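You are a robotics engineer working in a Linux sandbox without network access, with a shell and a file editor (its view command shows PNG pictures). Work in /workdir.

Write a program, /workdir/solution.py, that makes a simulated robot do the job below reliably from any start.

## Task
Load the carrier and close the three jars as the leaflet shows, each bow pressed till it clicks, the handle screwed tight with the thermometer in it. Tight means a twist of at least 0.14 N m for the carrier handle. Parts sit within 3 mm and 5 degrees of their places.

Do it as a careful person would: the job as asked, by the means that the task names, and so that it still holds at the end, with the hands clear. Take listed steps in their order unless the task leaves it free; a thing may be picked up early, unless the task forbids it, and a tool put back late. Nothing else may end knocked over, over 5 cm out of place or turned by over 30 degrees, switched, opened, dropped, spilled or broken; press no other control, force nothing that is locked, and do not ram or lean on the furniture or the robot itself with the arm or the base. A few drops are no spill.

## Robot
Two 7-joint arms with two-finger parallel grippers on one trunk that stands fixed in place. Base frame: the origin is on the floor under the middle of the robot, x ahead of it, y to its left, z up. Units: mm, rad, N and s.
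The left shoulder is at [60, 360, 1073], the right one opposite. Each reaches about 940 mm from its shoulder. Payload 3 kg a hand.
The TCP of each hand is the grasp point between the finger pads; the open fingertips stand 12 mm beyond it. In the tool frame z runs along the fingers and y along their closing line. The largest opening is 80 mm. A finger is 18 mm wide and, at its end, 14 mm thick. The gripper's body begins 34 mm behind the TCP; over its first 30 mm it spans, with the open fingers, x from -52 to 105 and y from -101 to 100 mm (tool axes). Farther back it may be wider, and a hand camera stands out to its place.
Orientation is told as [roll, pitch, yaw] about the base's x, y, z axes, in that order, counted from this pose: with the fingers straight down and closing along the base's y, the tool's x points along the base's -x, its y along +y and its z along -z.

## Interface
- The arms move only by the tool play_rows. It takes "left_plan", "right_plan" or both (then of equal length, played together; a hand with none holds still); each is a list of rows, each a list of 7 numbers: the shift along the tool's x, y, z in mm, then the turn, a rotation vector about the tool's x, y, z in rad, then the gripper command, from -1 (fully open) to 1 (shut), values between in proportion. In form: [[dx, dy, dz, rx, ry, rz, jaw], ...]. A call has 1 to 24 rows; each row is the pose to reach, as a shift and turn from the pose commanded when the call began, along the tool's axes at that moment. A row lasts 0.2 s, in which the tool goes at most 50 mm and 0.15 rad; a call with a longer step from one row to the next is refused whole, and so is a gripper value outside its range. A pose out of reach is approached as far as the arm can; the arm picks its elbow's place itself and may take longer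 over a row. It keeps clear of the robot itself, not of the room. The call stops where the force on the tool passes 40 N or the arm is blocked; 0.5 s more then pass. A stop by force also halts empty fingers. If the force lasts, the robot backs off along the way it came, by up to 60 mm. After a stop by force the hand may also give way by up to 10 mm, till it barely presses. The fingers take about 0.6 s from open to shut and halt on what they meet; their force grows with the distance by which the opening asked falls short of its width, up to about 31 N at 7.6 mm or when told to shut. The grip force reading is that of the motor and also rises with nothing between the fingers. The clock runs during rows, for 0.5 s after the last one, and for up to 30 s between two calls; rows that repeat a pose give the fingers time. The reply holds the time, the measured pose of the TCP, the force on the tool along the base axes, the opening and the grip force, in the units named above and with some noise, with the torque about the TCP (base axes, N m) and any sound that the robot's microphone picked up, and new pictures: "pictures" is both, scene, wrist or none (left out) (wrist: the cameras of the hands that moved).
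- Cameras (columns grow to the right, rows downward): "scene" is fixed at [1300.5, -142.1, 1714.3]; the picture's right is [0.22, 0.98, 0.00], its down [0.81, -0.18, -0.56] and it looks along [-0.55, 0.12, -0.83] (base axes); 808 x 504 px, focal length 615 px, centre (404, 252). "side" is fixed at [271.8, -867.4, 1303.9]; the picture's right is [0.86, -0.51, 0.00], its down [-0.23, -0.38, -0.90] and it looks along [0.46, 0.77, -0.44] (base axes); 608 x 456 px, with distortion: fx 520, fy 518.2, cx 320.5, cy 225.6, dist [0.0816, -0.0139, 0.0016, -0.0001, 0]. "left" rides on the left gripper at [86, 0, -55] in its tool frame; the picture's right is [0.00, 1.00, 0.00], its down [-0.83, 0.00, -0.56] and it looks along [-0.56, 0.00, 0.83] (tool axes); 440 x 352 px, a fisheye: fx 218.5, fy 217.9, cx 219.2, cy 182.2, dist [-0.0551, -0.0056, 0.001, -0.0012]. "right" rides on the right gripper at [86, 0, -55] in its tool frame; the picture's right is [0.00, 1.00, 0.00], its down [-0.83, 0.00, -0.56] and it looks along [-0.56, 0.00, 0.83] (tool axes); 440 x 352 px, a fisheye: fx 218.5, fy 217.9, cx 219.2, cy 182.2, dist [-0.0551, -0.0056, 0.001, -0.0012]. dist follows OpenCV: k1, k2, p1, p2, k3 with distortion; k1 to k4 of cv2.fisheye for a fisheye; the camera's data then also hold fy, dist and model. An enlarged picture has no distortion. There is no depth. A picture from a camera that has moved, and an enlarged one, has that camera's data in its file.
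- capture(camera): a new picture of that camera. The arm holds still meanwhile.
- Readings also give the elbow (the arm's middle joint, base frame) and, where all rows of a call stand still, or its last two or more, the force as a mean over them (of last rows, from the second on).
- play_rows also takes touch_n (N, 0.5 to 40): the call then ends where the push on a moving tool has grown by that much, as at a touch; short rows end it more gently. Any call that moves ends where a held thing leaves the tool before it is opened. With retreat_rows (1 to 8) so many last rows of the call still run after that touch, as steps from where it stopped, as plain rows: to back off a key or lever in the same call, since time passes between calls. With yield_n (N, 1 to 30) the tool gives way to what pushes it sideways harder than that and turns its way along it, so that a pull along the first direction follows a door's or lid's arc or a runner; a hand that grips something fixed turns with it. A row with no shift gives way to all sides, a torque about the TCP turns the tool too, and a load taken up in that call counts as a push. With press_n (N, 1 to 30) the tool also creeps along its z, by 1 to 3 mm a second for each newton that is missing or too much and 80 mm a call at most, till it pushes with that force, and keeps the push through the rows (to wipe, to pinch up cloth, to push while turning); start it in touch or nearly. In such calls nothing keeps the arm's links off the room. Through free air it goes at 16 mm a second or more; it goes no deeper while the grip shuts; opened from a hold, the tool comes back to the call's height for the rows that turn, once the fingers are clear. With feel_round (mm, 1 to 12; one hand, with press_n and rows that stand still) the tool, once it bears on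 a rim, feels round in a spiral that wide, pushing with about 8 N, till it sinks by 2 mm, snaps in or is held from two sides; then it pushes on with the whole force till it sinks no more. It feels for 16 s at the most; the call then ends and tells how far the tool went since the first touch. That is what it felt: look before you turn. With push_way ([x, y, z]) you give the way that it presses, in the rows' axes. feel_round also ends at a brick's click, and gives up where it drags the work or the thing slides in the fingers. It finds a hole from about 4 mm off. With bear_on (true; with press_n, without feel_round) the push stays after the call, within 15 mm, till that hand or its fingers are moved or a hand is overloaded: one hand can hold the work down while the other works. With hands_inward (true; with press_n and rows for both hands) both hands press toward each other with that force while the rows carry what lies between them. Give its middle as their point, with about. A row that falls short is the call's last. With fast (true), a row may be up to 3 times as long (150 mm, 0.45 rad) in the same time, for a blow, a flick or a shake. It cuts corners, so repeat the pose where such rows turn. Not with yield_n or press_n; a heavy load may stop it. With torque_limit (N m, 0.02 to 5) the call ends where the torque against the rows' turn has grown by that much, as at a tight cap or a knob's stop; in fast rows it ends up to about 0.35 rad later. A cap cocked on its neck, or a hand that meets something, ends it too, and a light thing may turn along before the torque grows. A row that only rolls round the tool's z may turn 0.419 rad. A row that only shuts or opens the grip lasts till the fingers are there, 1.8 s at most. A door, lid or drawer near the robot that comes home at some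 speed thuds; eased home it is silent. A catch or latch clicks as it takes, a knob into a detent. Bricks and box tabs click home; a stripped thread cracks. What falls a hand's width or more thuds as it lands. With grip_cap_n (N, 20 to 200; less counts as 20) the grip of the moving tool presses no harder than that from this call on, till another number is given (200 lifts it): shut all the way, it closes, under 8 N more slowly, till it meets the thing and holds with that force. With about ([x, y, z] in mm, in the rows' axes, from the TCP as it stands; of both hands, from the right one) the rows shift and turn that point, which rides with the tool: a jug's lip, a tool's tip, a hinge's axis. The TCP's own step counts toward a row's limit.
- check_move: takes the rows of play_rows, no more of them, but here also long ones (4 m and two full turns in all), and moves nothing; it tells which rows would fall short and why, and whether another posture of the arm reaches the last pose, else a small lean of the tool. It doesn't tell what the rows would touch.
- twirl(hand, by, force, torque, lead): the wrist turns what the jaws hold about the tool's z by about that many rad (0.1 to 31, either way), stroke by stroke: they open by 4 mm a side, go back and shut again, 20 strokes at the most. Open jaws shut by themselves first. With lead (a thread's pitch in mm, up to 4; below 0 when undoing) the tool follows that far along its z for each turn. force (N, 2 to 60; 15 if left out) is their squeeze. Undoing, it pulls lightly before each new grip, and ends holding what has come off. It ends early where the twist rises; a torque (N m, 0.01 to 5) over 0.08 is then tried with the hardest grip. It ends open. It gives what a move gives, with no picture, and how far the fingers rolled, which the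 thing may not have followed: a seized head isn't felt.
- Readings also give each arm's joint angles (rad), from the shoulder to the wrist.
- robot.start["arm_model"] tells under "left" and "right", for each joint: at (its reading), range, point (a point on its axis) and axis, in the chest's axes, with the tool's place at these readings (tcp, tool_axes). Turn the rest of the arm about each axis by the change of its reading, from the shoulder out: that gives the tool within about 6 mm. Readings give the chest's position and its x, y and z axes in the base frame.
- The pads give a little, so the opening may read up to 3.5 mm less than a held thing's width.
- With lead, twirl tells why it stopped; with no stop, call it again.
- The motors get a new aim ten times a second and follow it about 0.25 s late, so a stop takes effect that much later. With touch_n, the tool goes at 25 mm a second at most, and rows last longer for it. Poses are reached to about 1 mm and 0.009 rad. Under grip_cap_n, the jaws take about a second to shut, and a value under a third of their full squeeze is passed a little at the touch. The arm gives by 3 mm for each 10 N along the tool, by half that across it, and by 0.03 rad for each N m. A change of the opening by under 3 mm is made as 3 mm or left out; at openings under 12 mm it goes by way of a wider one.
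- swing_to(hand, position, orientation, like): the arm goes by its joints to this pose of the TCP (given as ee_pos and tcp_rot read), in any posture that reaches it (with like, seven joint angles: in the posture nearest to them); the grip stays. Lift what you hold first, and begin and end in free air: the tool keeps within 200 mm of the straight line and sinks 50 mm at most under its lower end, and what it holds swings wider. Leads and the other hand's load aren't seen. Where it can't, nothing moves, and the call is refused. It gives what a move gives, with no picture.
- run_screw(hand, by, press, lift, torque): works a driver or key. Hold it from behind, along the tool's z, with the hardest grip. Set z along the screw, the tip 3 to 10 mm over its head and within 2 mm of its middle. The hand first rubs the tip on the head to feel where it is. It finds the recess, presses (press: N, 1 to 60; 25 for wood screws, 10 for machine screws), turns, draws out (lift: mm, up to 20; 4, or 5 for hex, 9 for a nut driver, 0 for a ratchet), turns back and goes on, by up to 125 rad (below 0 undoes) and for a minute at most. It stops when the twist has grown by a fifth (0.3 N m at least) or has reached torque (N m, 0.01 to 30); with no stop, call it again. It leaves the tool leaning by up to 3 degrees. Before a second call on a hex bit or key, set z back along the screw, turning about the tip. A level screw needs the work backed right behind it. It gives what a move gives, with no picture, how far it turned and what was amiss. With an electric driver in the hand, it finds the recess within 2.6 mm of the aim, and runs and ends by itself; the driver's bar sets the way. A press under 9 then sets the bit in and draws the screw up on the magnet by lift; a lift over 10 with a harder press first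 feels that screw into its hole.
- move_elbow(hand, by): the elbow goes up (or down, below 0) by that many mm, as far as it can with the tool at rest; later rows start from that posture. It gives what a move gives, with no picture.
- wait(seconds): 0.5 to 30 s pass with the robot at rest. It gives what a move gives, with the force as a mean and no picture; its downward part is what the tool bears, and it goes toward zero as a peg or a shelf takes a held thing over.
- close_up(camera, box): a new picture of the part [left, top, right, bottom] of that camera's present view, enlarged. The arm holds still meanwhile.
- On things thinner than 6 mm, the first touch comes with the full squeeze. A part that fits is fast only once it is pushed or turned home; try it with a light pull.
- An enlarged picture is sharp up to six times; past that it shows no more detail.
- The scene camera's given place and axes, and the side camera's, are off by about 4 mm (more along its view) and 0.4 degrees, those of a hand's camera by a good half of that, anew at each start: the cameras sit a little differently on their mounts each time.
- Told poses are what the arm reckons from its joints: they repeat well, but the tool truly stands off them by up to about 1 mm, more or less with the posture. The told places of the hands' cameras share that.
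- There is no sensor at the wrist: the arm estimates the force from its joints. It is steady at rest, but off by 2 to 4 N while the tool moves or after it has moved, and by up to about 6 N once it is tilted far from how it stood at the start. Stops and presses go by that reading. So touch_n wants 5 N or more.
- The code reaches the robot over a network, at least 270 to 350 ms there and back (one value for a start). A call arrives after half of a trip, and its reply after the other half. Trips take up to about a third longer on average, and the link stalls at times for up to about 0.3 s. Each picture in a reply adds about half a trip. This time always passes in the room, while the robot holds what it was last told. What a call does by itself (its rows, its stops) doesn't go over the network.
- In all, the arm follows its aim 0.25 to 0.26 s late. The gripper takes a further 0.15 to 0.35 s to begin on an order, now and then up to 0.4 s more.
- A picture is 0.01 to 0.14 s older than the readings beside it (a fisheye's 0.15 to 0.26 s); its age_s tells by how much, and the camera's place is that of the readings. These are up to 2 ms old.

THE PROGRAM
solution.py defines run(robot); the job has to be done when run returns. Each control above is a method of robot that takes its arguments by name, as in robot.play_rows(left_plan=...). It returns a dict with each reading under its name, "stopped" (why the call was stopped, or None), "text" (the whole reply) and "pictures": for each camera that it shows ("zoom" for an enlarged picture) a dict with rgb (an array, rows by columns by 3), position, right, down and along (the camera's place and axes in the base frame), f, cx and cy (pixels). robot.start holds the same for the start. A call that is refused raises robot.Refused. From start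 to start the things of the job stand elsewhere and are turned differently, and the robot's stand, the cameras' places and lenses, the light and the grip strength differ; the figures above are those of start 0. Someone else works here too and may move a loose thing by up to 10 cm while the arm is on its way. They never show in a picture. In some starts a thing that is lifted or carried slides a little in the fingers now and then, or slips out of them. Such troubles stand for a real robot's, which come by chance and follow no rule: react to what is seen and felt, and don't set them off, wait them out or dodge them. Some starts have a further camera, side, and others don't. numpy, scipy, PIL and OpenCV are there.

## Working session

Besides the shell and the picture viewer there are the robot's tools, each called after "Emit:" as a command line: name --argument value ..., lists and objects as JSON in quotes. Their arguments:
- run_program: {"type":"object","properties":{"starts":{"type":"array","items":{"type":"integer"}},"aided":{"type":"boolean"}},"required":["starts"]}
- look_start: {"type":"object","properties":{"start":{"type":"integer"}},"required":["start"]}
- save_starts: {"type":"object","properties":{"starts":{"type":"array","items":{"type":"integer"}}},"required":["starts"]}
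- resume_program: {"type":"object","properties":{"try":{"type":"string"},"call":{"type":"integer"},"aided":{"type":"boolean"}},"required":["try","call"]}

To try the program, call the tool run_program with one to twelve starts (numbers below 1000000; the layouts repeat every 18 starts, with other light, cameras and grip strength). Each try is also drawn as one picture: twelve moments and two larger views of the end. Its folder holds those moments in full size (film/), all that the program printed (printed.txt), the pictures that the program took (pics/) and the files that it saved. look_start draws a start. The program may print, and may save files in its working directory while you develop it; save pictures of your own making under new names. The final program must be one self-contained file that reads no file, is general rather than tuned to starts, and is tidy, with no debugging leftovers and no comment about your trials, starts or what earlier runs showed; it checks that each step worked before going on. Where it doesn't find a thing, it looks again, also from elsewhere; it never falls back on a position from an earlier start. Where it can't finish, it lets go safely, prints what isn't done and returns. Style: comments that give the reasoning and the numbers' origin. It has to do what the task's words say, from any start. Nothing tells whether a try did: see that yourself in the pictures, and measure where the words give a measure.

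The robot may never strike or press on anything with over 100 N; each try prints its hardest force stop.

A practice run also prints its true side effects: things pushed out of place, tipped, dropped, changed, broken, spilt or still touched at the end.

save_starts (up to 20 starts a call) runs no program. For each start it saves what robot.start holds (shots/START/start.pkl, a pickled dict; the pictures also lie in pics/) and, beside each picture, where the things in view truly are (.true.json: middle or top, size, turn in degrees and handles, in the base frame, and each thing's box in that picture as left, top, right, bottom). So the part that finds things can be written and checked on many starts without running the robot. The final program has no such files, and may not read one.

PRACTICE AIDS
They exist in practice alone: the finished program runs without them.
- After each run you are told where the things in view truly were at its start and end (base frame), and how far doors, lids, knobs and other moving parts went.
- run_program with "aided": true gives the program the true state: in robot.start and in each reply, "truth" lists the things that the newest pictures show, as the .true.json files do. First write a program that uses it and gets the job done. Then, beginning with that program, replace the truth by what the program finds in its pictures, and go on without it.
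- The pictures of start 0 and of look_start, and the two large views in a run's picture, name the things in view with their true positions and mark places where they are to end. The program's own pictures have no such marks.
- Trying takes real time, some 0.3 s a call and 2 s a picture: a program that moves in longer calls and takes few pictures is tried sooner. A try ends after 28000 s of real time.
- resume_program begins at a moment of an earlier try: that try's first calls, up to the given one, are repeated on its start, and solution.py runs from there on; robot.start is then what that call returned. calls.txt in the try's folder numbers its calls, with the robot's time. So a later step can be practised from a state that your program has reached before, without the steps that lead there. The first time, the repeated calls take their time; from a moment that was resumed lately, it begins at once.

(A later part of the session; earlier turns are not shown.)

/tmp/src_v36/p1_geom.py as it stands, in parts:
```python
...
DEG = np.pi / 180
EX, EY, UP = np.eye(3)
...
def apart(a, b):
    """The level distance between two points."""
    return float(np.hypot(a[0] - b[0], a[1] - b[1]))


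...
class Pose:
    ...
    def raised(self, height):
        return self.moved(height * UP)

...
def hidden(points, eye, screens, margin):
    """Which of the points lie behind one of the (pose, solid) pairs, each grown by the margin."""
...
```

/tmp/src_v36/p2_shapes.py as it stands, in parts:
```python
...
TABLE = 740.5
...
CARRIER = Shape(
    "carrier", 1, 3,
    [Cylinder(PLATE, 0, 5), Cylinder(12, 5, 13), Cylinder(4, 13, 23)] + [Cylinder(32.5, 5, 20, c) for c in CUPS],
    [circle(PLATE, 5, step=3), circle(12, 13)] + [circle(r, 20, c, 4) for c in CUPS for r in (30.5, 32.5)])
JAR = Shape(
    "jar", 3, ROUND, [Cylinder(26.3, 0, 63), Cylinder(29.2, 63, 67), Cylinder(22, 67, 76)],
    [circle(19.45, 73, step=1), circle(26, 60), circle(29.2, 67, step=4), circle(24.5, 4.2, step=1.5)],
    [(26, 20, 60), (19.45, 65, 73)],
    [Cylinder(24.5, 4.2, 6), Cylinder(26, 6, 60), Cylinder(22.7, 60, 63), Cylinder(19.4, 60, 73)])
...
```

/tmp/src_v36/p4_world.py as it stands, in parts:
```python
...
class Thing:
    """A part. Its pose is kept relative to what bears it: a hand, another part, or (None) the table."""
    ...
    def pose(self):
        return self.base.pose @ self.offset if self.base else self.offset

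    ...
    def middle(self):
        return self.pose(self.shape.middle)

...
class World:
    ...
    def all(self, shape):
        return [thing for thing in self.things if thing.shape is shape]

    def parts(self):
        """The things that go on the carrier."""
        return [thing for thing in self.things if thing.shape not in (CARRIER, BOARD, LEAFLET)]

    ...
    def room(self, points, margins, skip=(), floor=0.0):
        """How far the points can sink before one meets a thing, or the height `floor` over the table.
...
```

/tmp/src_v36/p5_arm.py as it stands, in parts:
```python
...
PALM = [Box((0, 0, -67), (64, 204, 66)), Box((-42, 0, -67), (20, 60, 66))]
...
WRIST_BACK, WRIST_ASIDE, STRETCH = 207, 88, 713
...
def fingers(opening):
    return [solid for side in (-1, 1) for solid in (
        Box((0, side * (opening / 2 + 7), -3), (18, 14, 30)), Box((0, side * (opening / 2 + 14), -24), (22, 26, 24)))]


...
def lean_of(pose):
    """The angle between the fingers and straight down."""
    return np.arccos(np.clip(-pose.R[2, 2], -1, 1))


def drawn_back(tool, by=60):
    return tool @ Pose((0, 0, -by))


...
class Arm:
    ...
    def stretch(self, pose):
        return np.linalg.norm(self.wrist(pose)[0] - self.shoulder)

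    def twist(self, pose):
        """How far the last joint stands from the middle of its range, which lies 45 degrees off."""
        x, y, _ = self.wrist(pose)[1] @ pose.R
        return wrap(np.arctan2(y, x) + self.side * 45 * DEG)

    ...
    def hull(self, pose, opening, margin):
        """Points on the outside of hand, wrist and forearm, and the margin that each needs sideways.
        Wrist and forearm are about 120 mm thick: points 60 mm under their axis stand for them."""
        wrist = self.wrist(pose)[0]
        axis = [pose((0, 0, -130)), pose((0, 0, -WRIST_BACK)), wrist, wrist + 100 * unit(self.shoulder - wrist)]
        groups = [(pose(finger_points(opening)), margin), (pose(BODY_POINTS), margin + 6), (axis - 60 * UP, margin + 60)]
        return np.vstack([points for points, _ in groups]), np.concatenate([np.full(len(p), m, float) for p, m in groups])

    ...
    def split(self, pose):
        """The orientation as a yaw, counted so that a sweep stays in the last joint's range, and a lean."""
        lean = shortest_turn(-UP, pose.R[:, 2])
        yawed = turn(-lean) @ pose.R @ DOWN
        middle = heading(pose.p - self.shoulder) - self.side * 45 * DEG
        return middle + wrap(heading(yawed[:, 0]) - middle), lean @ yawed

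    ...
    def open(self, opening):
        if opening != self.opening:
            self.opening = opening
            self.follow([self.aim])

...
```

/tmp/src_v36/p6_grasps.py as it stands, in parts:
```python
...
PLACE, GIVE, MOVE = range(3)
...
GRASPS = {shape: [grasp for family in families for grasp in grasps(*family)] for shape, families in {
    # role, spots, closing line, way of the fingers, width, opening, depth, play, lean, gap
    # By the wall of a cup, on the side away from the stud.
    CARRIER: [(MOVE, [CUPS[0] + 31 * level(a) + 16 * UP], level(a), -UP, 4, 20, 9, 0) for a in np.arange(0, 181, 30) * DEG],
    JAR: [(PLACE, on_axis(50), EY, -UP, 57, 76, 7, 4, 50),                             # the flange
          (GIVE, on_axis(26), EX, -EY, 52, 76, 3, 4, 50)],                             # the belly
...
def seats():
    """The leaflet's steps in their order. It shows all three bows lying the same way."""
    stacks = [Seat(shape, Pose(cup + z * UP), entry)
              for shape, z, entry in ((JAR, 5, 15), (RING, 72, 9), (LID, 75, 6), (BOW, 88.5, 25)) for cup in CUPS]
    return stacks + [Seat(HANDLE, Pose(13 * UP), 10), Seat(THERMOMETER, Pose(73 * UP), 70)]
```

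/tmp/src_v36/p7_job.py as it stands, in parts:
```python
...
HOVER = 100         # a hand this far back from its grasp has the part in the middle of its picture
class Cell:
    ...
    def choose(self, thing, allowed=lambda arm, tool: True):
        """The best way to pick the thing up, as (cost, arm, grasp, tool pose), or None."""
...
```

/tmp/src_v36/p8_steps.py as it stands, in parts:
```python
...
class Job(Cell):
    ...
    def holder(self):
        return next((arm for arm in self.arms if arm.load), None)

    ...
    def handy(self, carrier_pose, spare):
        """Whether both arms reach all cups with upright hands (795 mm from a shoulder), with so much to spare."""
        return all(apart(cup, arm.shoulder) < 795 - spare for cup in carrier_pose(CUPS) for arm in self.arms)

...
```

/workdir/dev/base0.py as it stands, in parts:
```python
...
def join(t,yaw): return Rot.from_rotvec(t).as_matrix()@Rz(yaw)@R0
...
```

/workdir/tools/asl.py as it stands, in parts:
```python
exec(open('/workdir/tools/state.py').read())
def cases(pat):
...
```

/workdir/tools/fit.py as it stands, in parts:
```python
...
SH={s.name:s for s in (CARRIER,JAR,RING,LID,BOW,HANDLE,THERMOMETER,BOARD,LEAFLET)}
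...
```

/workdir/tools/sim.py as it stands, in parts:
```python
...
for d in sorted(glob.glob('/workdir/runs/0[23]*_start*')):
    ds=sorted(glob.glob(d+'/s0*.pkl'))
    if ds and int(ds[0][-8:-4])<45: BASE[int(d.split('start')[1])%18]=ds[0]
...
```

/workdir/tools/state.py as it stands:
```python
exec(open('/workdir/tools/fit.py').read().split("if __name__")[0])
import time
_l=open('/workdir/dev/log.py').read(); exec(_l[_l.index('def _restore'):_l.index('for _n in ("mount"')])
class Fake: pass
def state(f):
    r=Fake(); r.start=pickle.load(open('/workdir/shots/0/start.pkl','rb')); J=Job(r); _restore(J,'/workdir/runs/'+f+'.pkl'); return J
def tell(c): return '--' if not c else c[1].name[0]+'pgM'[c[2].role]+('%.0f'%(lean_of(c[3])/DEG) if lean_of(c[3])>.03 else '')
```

View /tmp/m.png

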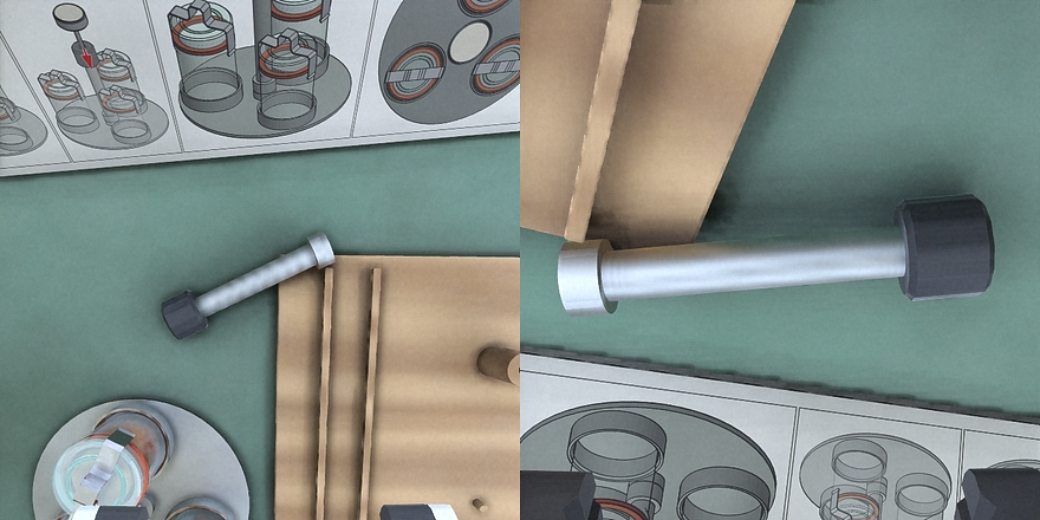

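```bash
cd /workdir && cat > /tmp/t6.py <<'EOF'
exec(open('/workdir/tools/state.py').read())
import glob
done=set()
for d in sorted(glob.glob('/workdir/runs/042_start*')+glob.glob('/workdir/runs/035_start*'),reverse=True):
    n=int(d.split('start')[1])%18
    if n in done: continue
    done.add(n)
    for f in sorted(glob.glob(d+'/s0*.pkl')):
        J=state(f[14:-4]); W=J.world; C=W.all(CARRIER)[0]
        if J.handy(C.pose,5) and not J.holder(): break
    known=W.things; out=[]
    for t in W.parts():
        if t.shape is JAR: continue
        now=J.choose(t)
        W.things=[x for x in known if x not in W.parts()]+[t]; base=list(W.things); free=J.choose(t)
        W.things=base+[Thing(s.shape,C.pose@s.pose) for s in J.seats[:12]]; later=J.choose(t); W.things=known
        g=lambda c: tell(c)+(str(c[2].spot.round().astype(int).tolist()).replace(' ','') if c and c[2].role==MOVE else '')
        if not later or later[2].role==MOVE: out.append('%s@%s now %s free %s later %s'%(t.shape.name,t.middle[:2].round().astype(int).tolist(),g(now),g(free),g(later)))
    print(n,'; '.join(out),flush=True)
EOF
python3 /tmp/t6.py
```

```text
17 thermometer@[932, -404] now rM45[0,13,77] free rM45[0,13,77] later rM45[0,13,77]
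16 handle@[811, -381] now rM2[0,0,117] free rM2[0,0,117] later rM2[0,0,117]; bow@[879, 236] now lM10[-30,0,-11] free lM10[-30,0,-11] later lM10[-30,0,-11]
15 bow@[861, 99] now lM10[-30,0,-11] free lM10[-30,0,-11] later lM10[-30,0,-11]
14 lid@[843, -102] now rM10[13,0,4] free rM10[13,0,4] later rM10[13,0,4]
13 lid@[922, 373] now lM30[13,0,4] free lM30[13,0,4] later lM30[13,0,4]; bow@[733, 485] now lM[30,0,-11] free lM[31,0,-14] later lM[31,0,-14]
12 lid@[938, 347] now lM30[13,0,4] free lM30[13,0,4] later lM30[13,0,4]; bow@[871, 434] now lM10[0,0,16] free lM10[0,0,16] later lM10[0,0,16]
11 lid@[910, 341] now lM20[13,0,4] free lM20[13,0,4] later lM20[13,0,4]; bow@[704, 403] now lM[31,0,-14] free lM[31,0,-14] later lM[31,0,-14]; bow@[603, 136] now lg free lg later lM[-30,0,-11]
10 bow@[717, 512] now lM[31,0,-14] free lM[31,0,-14] later lM[31,0,-14]
9 thermometer@[829, -588] now rM21[0,0,77] free rM21[0,0,77] later rM21[0,0,77]
8 handle@[869, -81] now rM30[0,14,118] free rM30[0,14,118] later rM20[0,14,118]; lid@[923, 352] now -- free lM30[13,0,4] later lM30[13,0,4]
7 bow@[878, 233] now lM10[0,0,16] free lM10[0,0,16] later lM10[0,0,16]
6 handle@[618, -446] now rM2[0,0,117] free rM2[0,0,117] later rM2[0,0,117]; lid@[919, 235] now -- free lM30[13,0,4] later lM30[13,0,4]
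5 lid@[884, 295] now lM20[13,0,4] free lM10[13,0,4] later lM10[13,0,4]
4 bow@[809, 380] now lM[-31,0,-14] free lM[0,0,13] later lM[0,0,13]; bow@[772, 510] now lM[0,0,-11] free lM[19,0,1] later lM[19,0,1]; bow@[562, 426] now lM[0,0,13] free lM[19,0,1] later lM[19,0,1]; thermometer@[759, -289] now rM[0,0,77] free rM[0,0,77] later rM[0,0,77]
3 bow@[726, 201] now lM[31,0,-14] free lM[31,0,-14] later lM[31,0,-14]
2 thermometer@[821, -522] now rM[0,0,77] free rM[0,0,77] later rM[0,0,77]
1 bow@[799, 479] now lM[31,0,-14] free lM[31,0,-14] later lM[31,0,-14]; thermometer@[891, -250] now rM15[0,13,77] free rM15[0,13,77] later rM15[0,13,77]
0 handle@[877, -471] now rM2[0,0,117] free rM2[0,0,117] later rM2[0,0,117]; lid@[857, 107] now lM20[0,0,4] free lM10[13,0,4] later lM10[13,0,4]; bow@[790, 385] now lM[0,0,13] free lM[0,0,13] later lM[0,0,13]
```

```bash
cd /workdir && cat > /tmp/t7.py <<'EOF'
exec(open('/workdir/tools/state.py').read())
J=state(sys.argv[1]); sh=SH[sys.argv[2]]; W=J.world; C=W.all(CARRIER)[0]
thing=min((t for t in W.all(sh) if not t.base),key=lambda t:apart(t.middle,C.middle))
out={}; wire=thing.pose(sh.wire)
for (si,spin),(gi,g) in itertools.product(enumerate(sh.spins),enumerate(GRASPS[sh])):
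    tool=thing.pose@spin@g.pose
    if lean_of(tool)<55*DEG:
        for arm in J.arms:
            st=max(arm.stretch(p) for p in (tool,tool.raised(HOVER),drawn_back(tool,HOVER)))-STRETCH
            if st<25:
                selfhit=hidden(wire,tool.p-1e4*UP,[(tool,s) for s in fingers(g.opening)+PALM],1).any()
                P,M=arm.hull(tool,g.opening,2)
                rooms={'table':P[:,2].min()-TABLE}
                for t in W.things:
                    if t is not thing and apart(t.middle,thing.middle)<350: 
                        r=W.room(P,M,[x for x in W.things if x is not t],-999); rooms[t.shape.name]=min(r,rooms.get(t.shape.name,999))
                miss={k:round(g.gap-v-g.play,1) for k,v in rooms.items() if g.gap-v-g.play>0}
                score=max([0,*miss.values()])+max(0,st)/2+5*selfhit+10*(abs(arm.twist(tool))>150*DEG)
                out.setdefault((arm.name,tuple(g.spot.round().astype(int).tolist())),[]).append((round(score,1),'st %.0f'%st,'tw %.0f'%(arm.twist(tool)/DEG),'self' if selfhit else '','lean %.0f'%(lean_of(tool)/DEG),miss))
for k,v in out.items():
    print(k,*sorted(v,key=lambda o:o[0])[:2],sep='\n    ')
EOF
python3 /tmp/t7.py 042_start44/s0405 handle | sed 's/np.float64//g'
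```

```text
('left', (0, 0, 70))
    ((44.0), 'st 25', 'tw -167', '', 'lean 37', {'table': (9.4), 'board': (12.2), 'ring': (6.2), 'jar': (3.2), 'lid': (19.2), 'bow': (21.5)})
    ((55.6), 'st 18', 'tw 3', '', 'lean 43', {'table': (16.3), 'carrier': (2.2), 'board': (9.7), 'ring': (18.1), 'jar': (24.1), 'lid': (31.1), 'bow': (46.6)})
('right', (0, 0, 70))
    ((4.7), 'st 9', 'tw 43', '', 'lean 19', {})
    ((4.9), 'st 10', 'tw 50', '', 'lean 15', {})
('right', (0, 0, 52))
    ((7.1), 'st 10', 'tw 44', '', 'lean 19', {'board': (2.0)})
    ((7.1), 'st 10', 'tw -136', '', 'lean 19', {'board': (2.0)})
('left', (0, 0, 86))
    ((40.0), 'st 15', 'tw -5', '', 'lean 35', {'table': (6.0), 'ring': (4.2), 'jar': (10.2), 'lid': (17.2), 'bow': (32.7)})
    ((45.6), 'st 17', 'tw -149', '', 'lean 46', {'table': (29.8), 'carrier': (16.8), 'board': (37.1), 'jar': (2.8), 'lid': (9.8), 'bow': (25.3)})
('right', (0, 0, 86))
    ((4.4), 'st 9', 'tw 49', '', 'lean 15', {})
    ((4.4), 'st 9', 'tw 41', '', 'lean 19', {})
('right', (0, 0, 32))
    ((8.0), 'st 14', 'tw 53', '', 'lean 15', {'board': (1.2)})
    ((8.0), 'st 14', 'tw -127', '', 'lean 15', {'board': (1.2)})
('left', (0, 0, 117))
    ((36.0), 'st 19', 'tw 8', '', 'lean 19', {'ring': (26.0), 'jar': (23.0), 'lid': (26.4), 'bow': (17.0)})
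    ((41.4), 'st 3', 'tw 2', '', 'lean 26', {'table': (0.2), 'ring': (27.1), 'jar': (24.1), 'lid': (40.1), 'bow': (34.3)})
('right', (0, 0, 6))
    ((8.5), 'st 17', 'tw 55', '', 'lean 42', {})
    ((17.5), 'st -11', 'tw 68', '', 'lean 31', {'table': (2.0), 'board': (17.5)})
('left', (0, 14, 118))
    ((26.3), 'st 6', 'tw -100', '', 'lean 25', {'ring': (7.9), 'jar': (4.9), 'lid': (20.9), 'bow': (23.2)})
    ((35.7), 'st 1', 'tw -98', '', 'lean 28', {'ring': (8.1), 'jar': (5.1), 'lid': (21.1), 'bow': (35.1)})
('right', (0, 14, 118))
    ((8.3), 'st 17', 'tw -54', '', 'lean 14', {})
    ((8.3), 'st 17', 'tw 126', '', 'lean 14', {})
('right', (0, 0, 117))
    ((4.9), 'st 10', 'tw 53', '', 'lean 17', {})
    ((7.7), 'st 15', 'tw 60', '', 'lean 23', {})
```

```bash
cd /workdir; ls; wc -l src/*; cat tools/build.sh; diff -r src /tmp/src_v36 && echo same
```

```text
__pycache__
dev
pics
runs
shots
solution.py
src
start0
tools
  165 src/p1_geom.py
  186 src/p2_shapes.py
  219 src/p3_vision.py
  155 src/p4_world.py
  285 src/p5_arm.py
  121 src/p6_grasps.py
  334 src/p7_job.py
  373 src/p8_steps.py
 1838 total
#!/bin/bash
cd /workdir; if [ "$1" = final ]; then cat src/p*.py > solution.py; else cat src/p*.py dev/log.py "$@" > solution.py; fi; python3 -m py_compile solution.py && wc -l solution.py
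same
```

```bash
cd /workdir; cat src/p1_geom.py src/p2_shapes.py
```

```text
import itertools
from dataclasses import dataclass, field
from functools import lru_cache

import cv2
import numpy as np
from scipy.spatial import cKDTree
from scipy.spatial.transform import Rotation

# ---------------------------------------------------------------- geometry

DEG = np.pi / 180
EX, EY, UP = np.eye(3)


def turn(vector):
    """The rotation matrix of a rotation vector."""
    return Rotation.from_rotvec(vector).as_matrix()


def turn_of(matrix):
    """The rotation vector of a rotation matrix."""
    return Rotation.from_matrix(matrix).as_rotvec()


def unit(v):
    return v / np.maximum(np.linalg.norm(v, axis=-1, keepdims=True), 1e-9)


def wrap(angle, period=2 * np.pi):
    return (angle + period / 2) % period - period / 2


def heading(v):
    return np.arctan2(v[1], v[0])


def level(angle):
    """The level unit vector with this heading."""
    return np.array([np.cos(angle), np.sin(angle), 0.0])


def apart(a, b):
    """The level distance between two points."""
    return float(np.hypot(a[0] - b[0], a[1] - b[1]))


def grid(*ticks):
    """All combinations of the ticks, one to a row."""
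    return np.stack(np.meshgrid(*ticks, indexing="ij"), -1).reshape(-1, len(ticks))


def angle_between(R, S):
    """The angle of the turn from one orientation to another."""
    return np.arccos(np.clip(((R * S).sum() - 1) / 2, -1, 1))


def from_stretch(points, a, b):
    """The level distances of the points from the stretch a-b."""
    way, offsets = (b - a)[:2], points[:, :2] - a[:2]
    share = np.clip(offsets @ way / max(way @ way, 1e-9), 0, 1)
    return np.linalg.norm(offsets - share[:, None] * way, axis=1)


def shortest_turn(a, b):
    """The smallest rotation vector that takes direction a to direction b."""
    axis = np.cross(a, b)
    return unit(axis) * np.arctan2(np.linalg.norm(axis), a @ b)


class Pose:
    """A place and an orientation (columns: the axes); a @ b chains them."""

    def __init__(self, p=(0, 0, 0), R=np.eye(3)):
        self.p, self.R = np.array(p, float), np.array(R, float)

    def __matmul__(self, other):
        return Pose(self.p + self.R @ other.p, self.R @ other.R)

    def __call__(self, points):
        return np.asarray(points, float) @ self.R.T + self.p

    def inv(self):
        return Pose(-self.R.T @ self.p, self.R.T)

    def local(self, points):
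        return (np.asarray(points, float) - self.p) @ self.R

    def moved(self, shift):
        return Pose(self.p + shift, self.R)

    def raised(self, height):
        return self.moved(height * UP)

    def turned(self, vector, about):
        R = turn(vector)
        return Pose(about + R @ (self.p - about), R @ self.R)


class Box:
    """A box by its middle, its size and its axes."""

    def __init__(self, middle, size, R=np.eye(3)):
        self.pose, self.half = Pose(middle, R), np.array(size, float) / 2

    def cross(self, pose, points, ways, margin):
        """For rays point + t way: the t at which each enters and leaves the solid, grown by the margin."""
        frame = pose @ self.pose
        d = ways @ frame.R
        return self.span(frame.local(points), np.where(np.abs(d) < 1e-4, 1e-4, d), margin)

    def span(self, a, d, margin):
        half = np.maximum(self.half + margin, 0.01)
        t0, t1 = (-half - a) / d, (half - a) / d
        return np.minimum(t0, t1).max(1), np.maximum(t0, t1).min(1)

    def skin(self, step):
        """Points on the surface, at most `step` apart."""
        points = grid(*[np.linspace(-1, 1, int(np.ceil(2 * h / step)) + 1) for h in self.half])
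        return self.pose(points[np.abs(points).max(1) == 1] * self.half)


class Cylinder(Box):
    """A cylinder along z, from z0 to z1."""

    def __init__(self, radius, z0, z1, at=(0, 0)):
        super().__init__((at[0], at[1], (z0 + z1) / 2), (2 * radius, 2 * radius, z1 - z0))

    def span(self, a, d, margin):
        radius, _, half = np.maximum(self.half + margin, 0.01).T
        dd, ad = (d[:, :2] ** 2).sum(1), (a[:, :2] * d[:, :2]).sum(1)
        gap = ad ** 2 - dd * ((a[:, :2] ** 2).sum(1) - radius ** 2)
        root = np.sqrt(np.maximum(gap, 0))
        t0, t1 = (-half - a[:, 2]) / d[:, 2], (half - a[:, 2]) / d[:, 2]
        enter = np.maximum((-ad - root) / dd, np.minimum(t0, t1))
        return np.where(gap > 0, enter, np.inf), np.minimum((root - ad) / dd, np.maximum(t0, t1))

    def skin(self, step):
        radius, _, half = self.half
        rows = np.linspace(-half, half, int(np.ceil(2 * half / step)) + 1)
        return self.pose(np.vstack([circle(radius, z, step=step)[0] for z in rows]))


def hidden(points, eye, screens, margin):
    """Which of the points lie behind one of the (pose, solid) pairs, each grown by the margin."""
    hit = np.zeros(len(points), bool)
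    for pose, solid in screens:
        enter, leave = solid.cross(pose, points, eye - points, margin)
        hit |= np.maximum(enter, 0) < np.minimum(leave, 1)
    return hit


def circle(radius, z, at=(0, 0), step=2.0):
    """Points and tangents along a circle about z."""
    a = np.linspace(0, 2 * np.pi, max(12, int(2 * np.pi * radius / step)), endpoint=False)
    c, s = np.cos(a), np.sin(a)
    return np.stack([at[0] + radius * c, at[1] + radius * s, z + 0 * a], 1), np.stack([-s, c, 0 * a], 1)


def line(a, b, step=2.0):
    """Points and tangents along a straight edge."""
    a, b = np.array(a, float), np.array(b, float)
    n = max(1, round(np.linalg.norm(b - a) / step))
    return a + (b - a) * (np.arange(n)[:, None] + 0.5) / n, np.tile(unit(b - a), (n, 1))


# ---------------------------------------------------------------- the parts
# All sizes (mm) are measured in enlarged pictures. A part's frame is that of its place in the
# finished job: z points up and the origin is the point that it rests on.

TABLE = 740.5
WORK_X, WORK_Y = (500, 1010), (-700, 700)       # the part of the table that the arms reach
ROUND = 24                                      # a round part is gripped and placed at so many turns about its axis


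@dataclass(eq=False)
class Shape:
    name: str
    count: int                                  # how many of them there are
    symmetry: int                               # it looks the same at so many turns about z
    solids: list                                # what a hand must keep clear of
    edges: list = field(default_factory=list)   # what shows in a picture wherever it is seen from
    walls: list = field(default_factory=list)   # (radius, z0, z1) of round walls that show two flanks
    opaque: list = None                         # what hides its edges; the solids, unless it is glass or hollow

    def __post_init__(self):
        if self.opaque is None:
            self.opaque = self.solids
        self.spins = [Pose(R=R) for R in round_turns(self.symmetry)]
        self.skins = [solid.skin(6) for solid in self.solids]
        self.skin = np.vstack(self.skins)
        self.wire = np.vstack([points for points, _ in self.edges] or self.skins)
        self.middle = (self.skin.min(0) + self.skin.max(0)) / 2
        self.radius = np.linalg.norm(self.skin - self.middle, axis=1).max()

    def spun_like(self, pose, R):
        """Of the poses that look the same as this one, that which is turned most like R."""
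        return min((pose @ spin for spin in self.spins), key=lambda spun: angle_between(spun.R, R))

    def askew(self, a, b):
        """The angle between two poses, as far as it shows."""
        if self.symmetry == ROUND:
            return np.linalg.norm(shortest_turn(a.R[:, 2], b.R[:, 2]))
        return angle_between(self.spun_like(a, b.R).R, b.R)

    def alike(self, a, b, distance):
        return apart(a(self.middle), b(self.middle)) < distance and self.askew(a, b) < 20 * DEG


def round_turns(count):
    return [turn(UP * 2 * np.pi * k / count) for k in range(count)]


def rectangle(x0, x1, y, z, step):
    corners = [(x0, -y, z), (x1, -y, z), (x1, y, z), (x0, y, z)]
    return [line(corners[i - 1], corners[i], step) for i in range(4)]


def bow_shape():
    """A strip 12 wide and 1.2 thick: feet with hooks, legs, shoulders, and a hump in the middle."""
    half = [(31.33, -24.3), (29.56, -22.6), (30.78, -20.4), (30.74, -0.96), (28.35, 1.18),
            (11.06, 0), (7.58, 2.85), (7.57, 11.84), (5.15, 14.35)]
    path = np.array([(x, 0, z) for x, z in half] + [(-x, 0, z) for x, z in half[::-1]])
    strip, edges = [], [line(end - 6 * EY, end + 6 * EY, 1.5) for end in path[[0, -1]]]
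    for a, b in zip(path, path[1:]):
        along = unit(b - a)
        out = np.cross(along, EY)
        strip.append(Box((a + b) / 2, (np.linalg.norm(b - a), 12, 1.2), np.column_stack([along, EY, out])))
        edges += [line(a + shift, b + shift, 1.5) for shift in grid([-6, 6], [-0.6, 0.6]) @ (EY, out)]
    return Shape("bow", 3, 2, [Box((0, 0, -11.4), (64, 12, 26.4)), Box((0, 0, 8), (16.4, 12, 14))], edges, opaque=strip)


CUPS = [56 * level(a * DEG) for a in (90, 210, 330)]
PLATE = 92
CARRIER = Shape(
    "carrier", 1, 3,
    [Cylinder(PLATE, 0, 5), Cylinder(12, 5, 13), Cylinder(4, 13, 23)] + [Cylinder(32.5, 5, 20, c) for c in CUPS],
    [circle(PLATE, 5, step=3), circle(12, 13)] + [circle(r, 20, c, 4) for c in CUPS for r in (30.5, 32.5)])
JAR = Shape(
    "jar", 3, ROUND, [Cylinder(26.3, 0, 63), Cylinder(29.2, 63, 67), Cylinder(22, 67, 76)],
    [circle(19.45, 73, step=1), circle(26, 60), circle(29.2, 67, step=4), circle(24.5, 4.2, step=1.5)],
    [(26, 20, 60), (19.45, 65, 73)],
    [Cylinder(24.5, 4.2, 6), Cylinder(26, 6, 60), Cylinder(22.7, 60, 63), Cylinder(19.4, 60, 73)])
FLANGE = 67 * UP
RING = Shape(
    "ring", 3, ROUND, [Cylinder(29, 0, 3)], [circle(r, z) for r in (23.05, 29) for z in (0, 3)],
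    opaque=[Box(R @ (26, 0, 1.5), (5.6, 10, 3), R) for R in round_turns(16)])
LID = Shape(
    "lid", 3, ROUND, [Cylinder(28.7, 0, 13)],
    [circle(28.7, 6.1), circle(27, 12.2), circle(16.5, 12), circle(19.6, 12), circle(23.2, 6, step=4),
     circle(28.7, 0, step=4)], opaque=[])
BOW = bow_shape()
HANDLE = Shape(
    "handle", 1, ROUND, [Cylinder(12, 0, 12), Cylinder(8, 12, 104), Cylinder(15.6, 105, 129)],
    [circle(12, 0), circle(12, 12), circle(15.5, 106, step=3), circle(15.6, 128), circle(5.3, 130)],
    [(12, 0, 12), (7.8, 12, 104), (15.6, 106, 128)])
THERMOMETER = Shape(
    "thermometer", 1, ROUND, [Cylinder(2.7, 2, 70), Cylinder(21, 71.5, 82)],
    [circle(21, 72), circle(21, 82), line((-1, 0, 0), (1, 0, 0))], [(2.7, 4, 70), (21, 72, 82)])
BOARD = Shape(
    "board", 1, 1, [Box((0, 0, 4), (220, 280, 8)), Cylinder(12, 8, 50, (60, 60)), Cylinder(3.5, 8, 21, (60, -60))]
    + [Box((x, 0, 12.5), (6, 260, 9)) for x in (-73, -37)],
    rectangle(-110, 110, 140, 8, 6) + rectangle(-76, -70, 130, 17, 12) + rectangle(-40, -34, 130, 17, 12)
    + [circle(12, 50, (60, 60))])
# An A3 sheet that leans back by 27 degrees, with 8 mm to spare at each side; x points away from the reader.
LEAFLET = Shape("leaflet", 1, 1, [Box(turn(EY * 27 * DEG) @ (30, 0, 149), (60, 436, 298), turn(EY * 27 * DEG))])

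# Colours as ranges of log(red / green), log(blue / green) and log(green), each less the table's.
# Wet fruit can glare white, so its range takes in steel.
COLOURS = {
    "table": ((-0.08, -0.08, -9), (0.05, 0.06, 9)),
    "fruit": ((0.14, -9, -0.9), (9, 0.2, 9)),
    "rubber": ((0.6, -9, -9), (9, 0.1, 9)),
    "not rubber": ((-9, -9, -9), (0.6, 9, 9)),
    "glass": ((0.02, 0.02, 0.1), (0.3, 0.3, 9)),
    "steel": ((0.04, -0.04, -9), (0.36, 0.3, 9)),
    "black": ((0.05, 0.03, -9), (0.4, 0.4, -0.12)),
    "wood": ((0.26, -0.35, -9), (0.6, -0.03, 9)),
}


@dataclass
class Lying:
    """One way in which a loose part may lie, and how it is searched for."""
    marks: list         # (colour, point of the part)
    height: float       # of the first mark over the table
    rests: list         # its orientations at heading 0
    headings: range     # to try, in degrees
    loose: tuple        # how far a pose of the search may be off, as for refine
    match: float        # the least share of its outline that has to show
    step: float = 3.0
    patch: float = 0.0  # the first mark's colour has to fill a disc of this radius,
    reach: float = 2.5  # at most so far from the mark
    perched: bool = False


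def on_side(rise):
    """Lying with its y up and its top end raised by so many degrees."""
    return turn(EX * (90 - rise) * DEG)


def ring_of(colour, radius, z, count=5):
    return [(colour, R @ (0, -radius, z)) for R in round_turns(count)]


def marks_of(colour, *points):
    return [(colour, point) for point in points]


# The parts that are easiest to tell come first; what they cover is left out of the later searches.
# Each part's first way is the usual one, the others come about by a fall.
UPRIGHT, UPSIDE_DOWN = [np.eye(3)], [on_side(-90)]
LYING = {
    CARRIER: [Lying([("steel", (0, 0, 5))] + ring_of("steel", 75, 5, 3), 5, UPRIGHT, range(0, 120, 5),
                    (5, 5, 3, 0, 0, 5), 0.55)],
    BOARD: [Lying(marks_of("wood", (0, 0, 8), (-95, 90, 8), (-95, -90, 8)), 8, UPRIGHT, range(0, 360, 3),
                  (5, 5, 0, 0, 0, 3), 0.6, 6.0)],
    RING: [Lying(ring_of("rubber", 26, 3) + ring_of("not rubber", 12, 3), 16, UPRIGHT, range(1), (5, 5, 8, 0, 0, 0), 0.8)],
    JAR: [Lying([("fruit", (0, 0, 73))] + ring_of("fruit", 14, 73), 73, UPRIGHT, range(1), (5, 5, 3, 0, 0, 0), 0.55),
          Lying([("rubber", (0, 0, 40))] + marks_of("fruit", (0, 0, 52), (0, 0, 20), (18, 0, 35), (-18, 0, 35)), 28,
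                [on_side(2.7)], range(0, 360, 6), (5, 3, 5, 0, 5, 0), 0.5, patch=1, reach=24)],
    HANDLE: [Lying([("black", (0, 0, 117))] + marks_of("steel", (0, 0, 90), (0, 0, 50), (0, 0, 8)), 19, [on_side(2)],
                   range(0, 360, 3), (5, 5, 5, 4, 4, 0), 0.42),
             Lying(ring_of("black", 11, 128), 128, UPRIGHT, range(1), (5, 5, 5, 0, 0, 0), 0.55)],
    LID: [Lying([("glass", (0, 0, 6.5))] + ring_of("glass", 22, 6.5), 6.5, rests, range(1), (5, 5, 3, 0, 0, 0), 0.45)
          for rests in (UPRIGHT, UPSIDE_DOWN)],
    BOW: [Lying(marks_of("steel", (0, 6, 14.3), (30.8, 6, -18), (-30.8, 6, -18), (20, 6, 0.6), (-20, 6, 0.6)), 12,
                [on_side(0)], range(0, 360, 6), (5, 3, 5, 0, 5, 0), 0.48),
          Lying(marks_of("steel", (0, 0, 15), (16, 0, 1), (-16, 0, 1), (26, 0, 1), (-26, 0, 1)), 39.5,
                UPRIGHT, range(0, 180, 6), (5, 5, 3, 0, 0, 5), 0.6, patch=3, reach=12),
          Lying(marks_of("steel", (0, 0, 14), (16, 0, 0), (-16, 0, 0), (26, 0, 0), (-26, 0, 0)), 2,     # on its hump, or hump and shoulder
                UPSIDE_DOWN + [turn(EY * 29 * DEG) @ on_side(-90)], range(0, 360, 6), (5, 5, 3, 0, 0, 5), 0.6, patch=3, reach=12)],
    THERMOMETER: [Lying(marks_of("steel", (0, 0, 50), (10, 18, 77), (-10, 18, 77), (0, 0, 30), (0, 0, 8)), 19,
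                        [on_side(0), on_side(15)], range(0, 360, 5), (5, 5, 5, 6, 6, 0), 0.5, patch=1),
                  Lying([("steel", (0, 0, 72))] + ring_of("steel", 15, 72), 10, UPSIDE_DOWN, range(1), (5, 5, 5, 0, 0, 0), 0.6)],
}


def aslant(shape, marks, tilts, levels, match):
    """The ways in which a round part may lean on others, with its lowest point at one of these levels."""
    return [Lying([(marks[0][0], shape.middle)] + marks[1:], height - (R @ (shape.skin - shape.middle).T)[2].min(), [R],
                  range(0, 360 if tilt else 1, 15), (6, 6, 6, 8, 8, 0), match, patch=1, reach=30, perched=True)
            for tilt in tilts for R in [turn(EX * tilt * DEG)] for height in levels if height < 50 or tilt <= 30]


# Rings, lids and jars are carried over the carrier, so they may come to rest on its plate, cups or jars.
ASLANT = {
    RING: aslant(RING, [("rubber", None)] + ring_of("rubber", 26, 1.5, 8), range(0, 91, 15), (2, 18, 76), 0.65),
    LID: aslant(LID, [("glass", None)] + ring_of("glass", 22, 9), range(0, 91, 15), (2, 18, 80), 0.55),
    JAR: aslant(JAR, [("rubber", None)] + marks_of("fruit", *grid([-15, 15], [0], [20, 55])), range(0, 106, 15), (3, 19), 0.55),
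}
```

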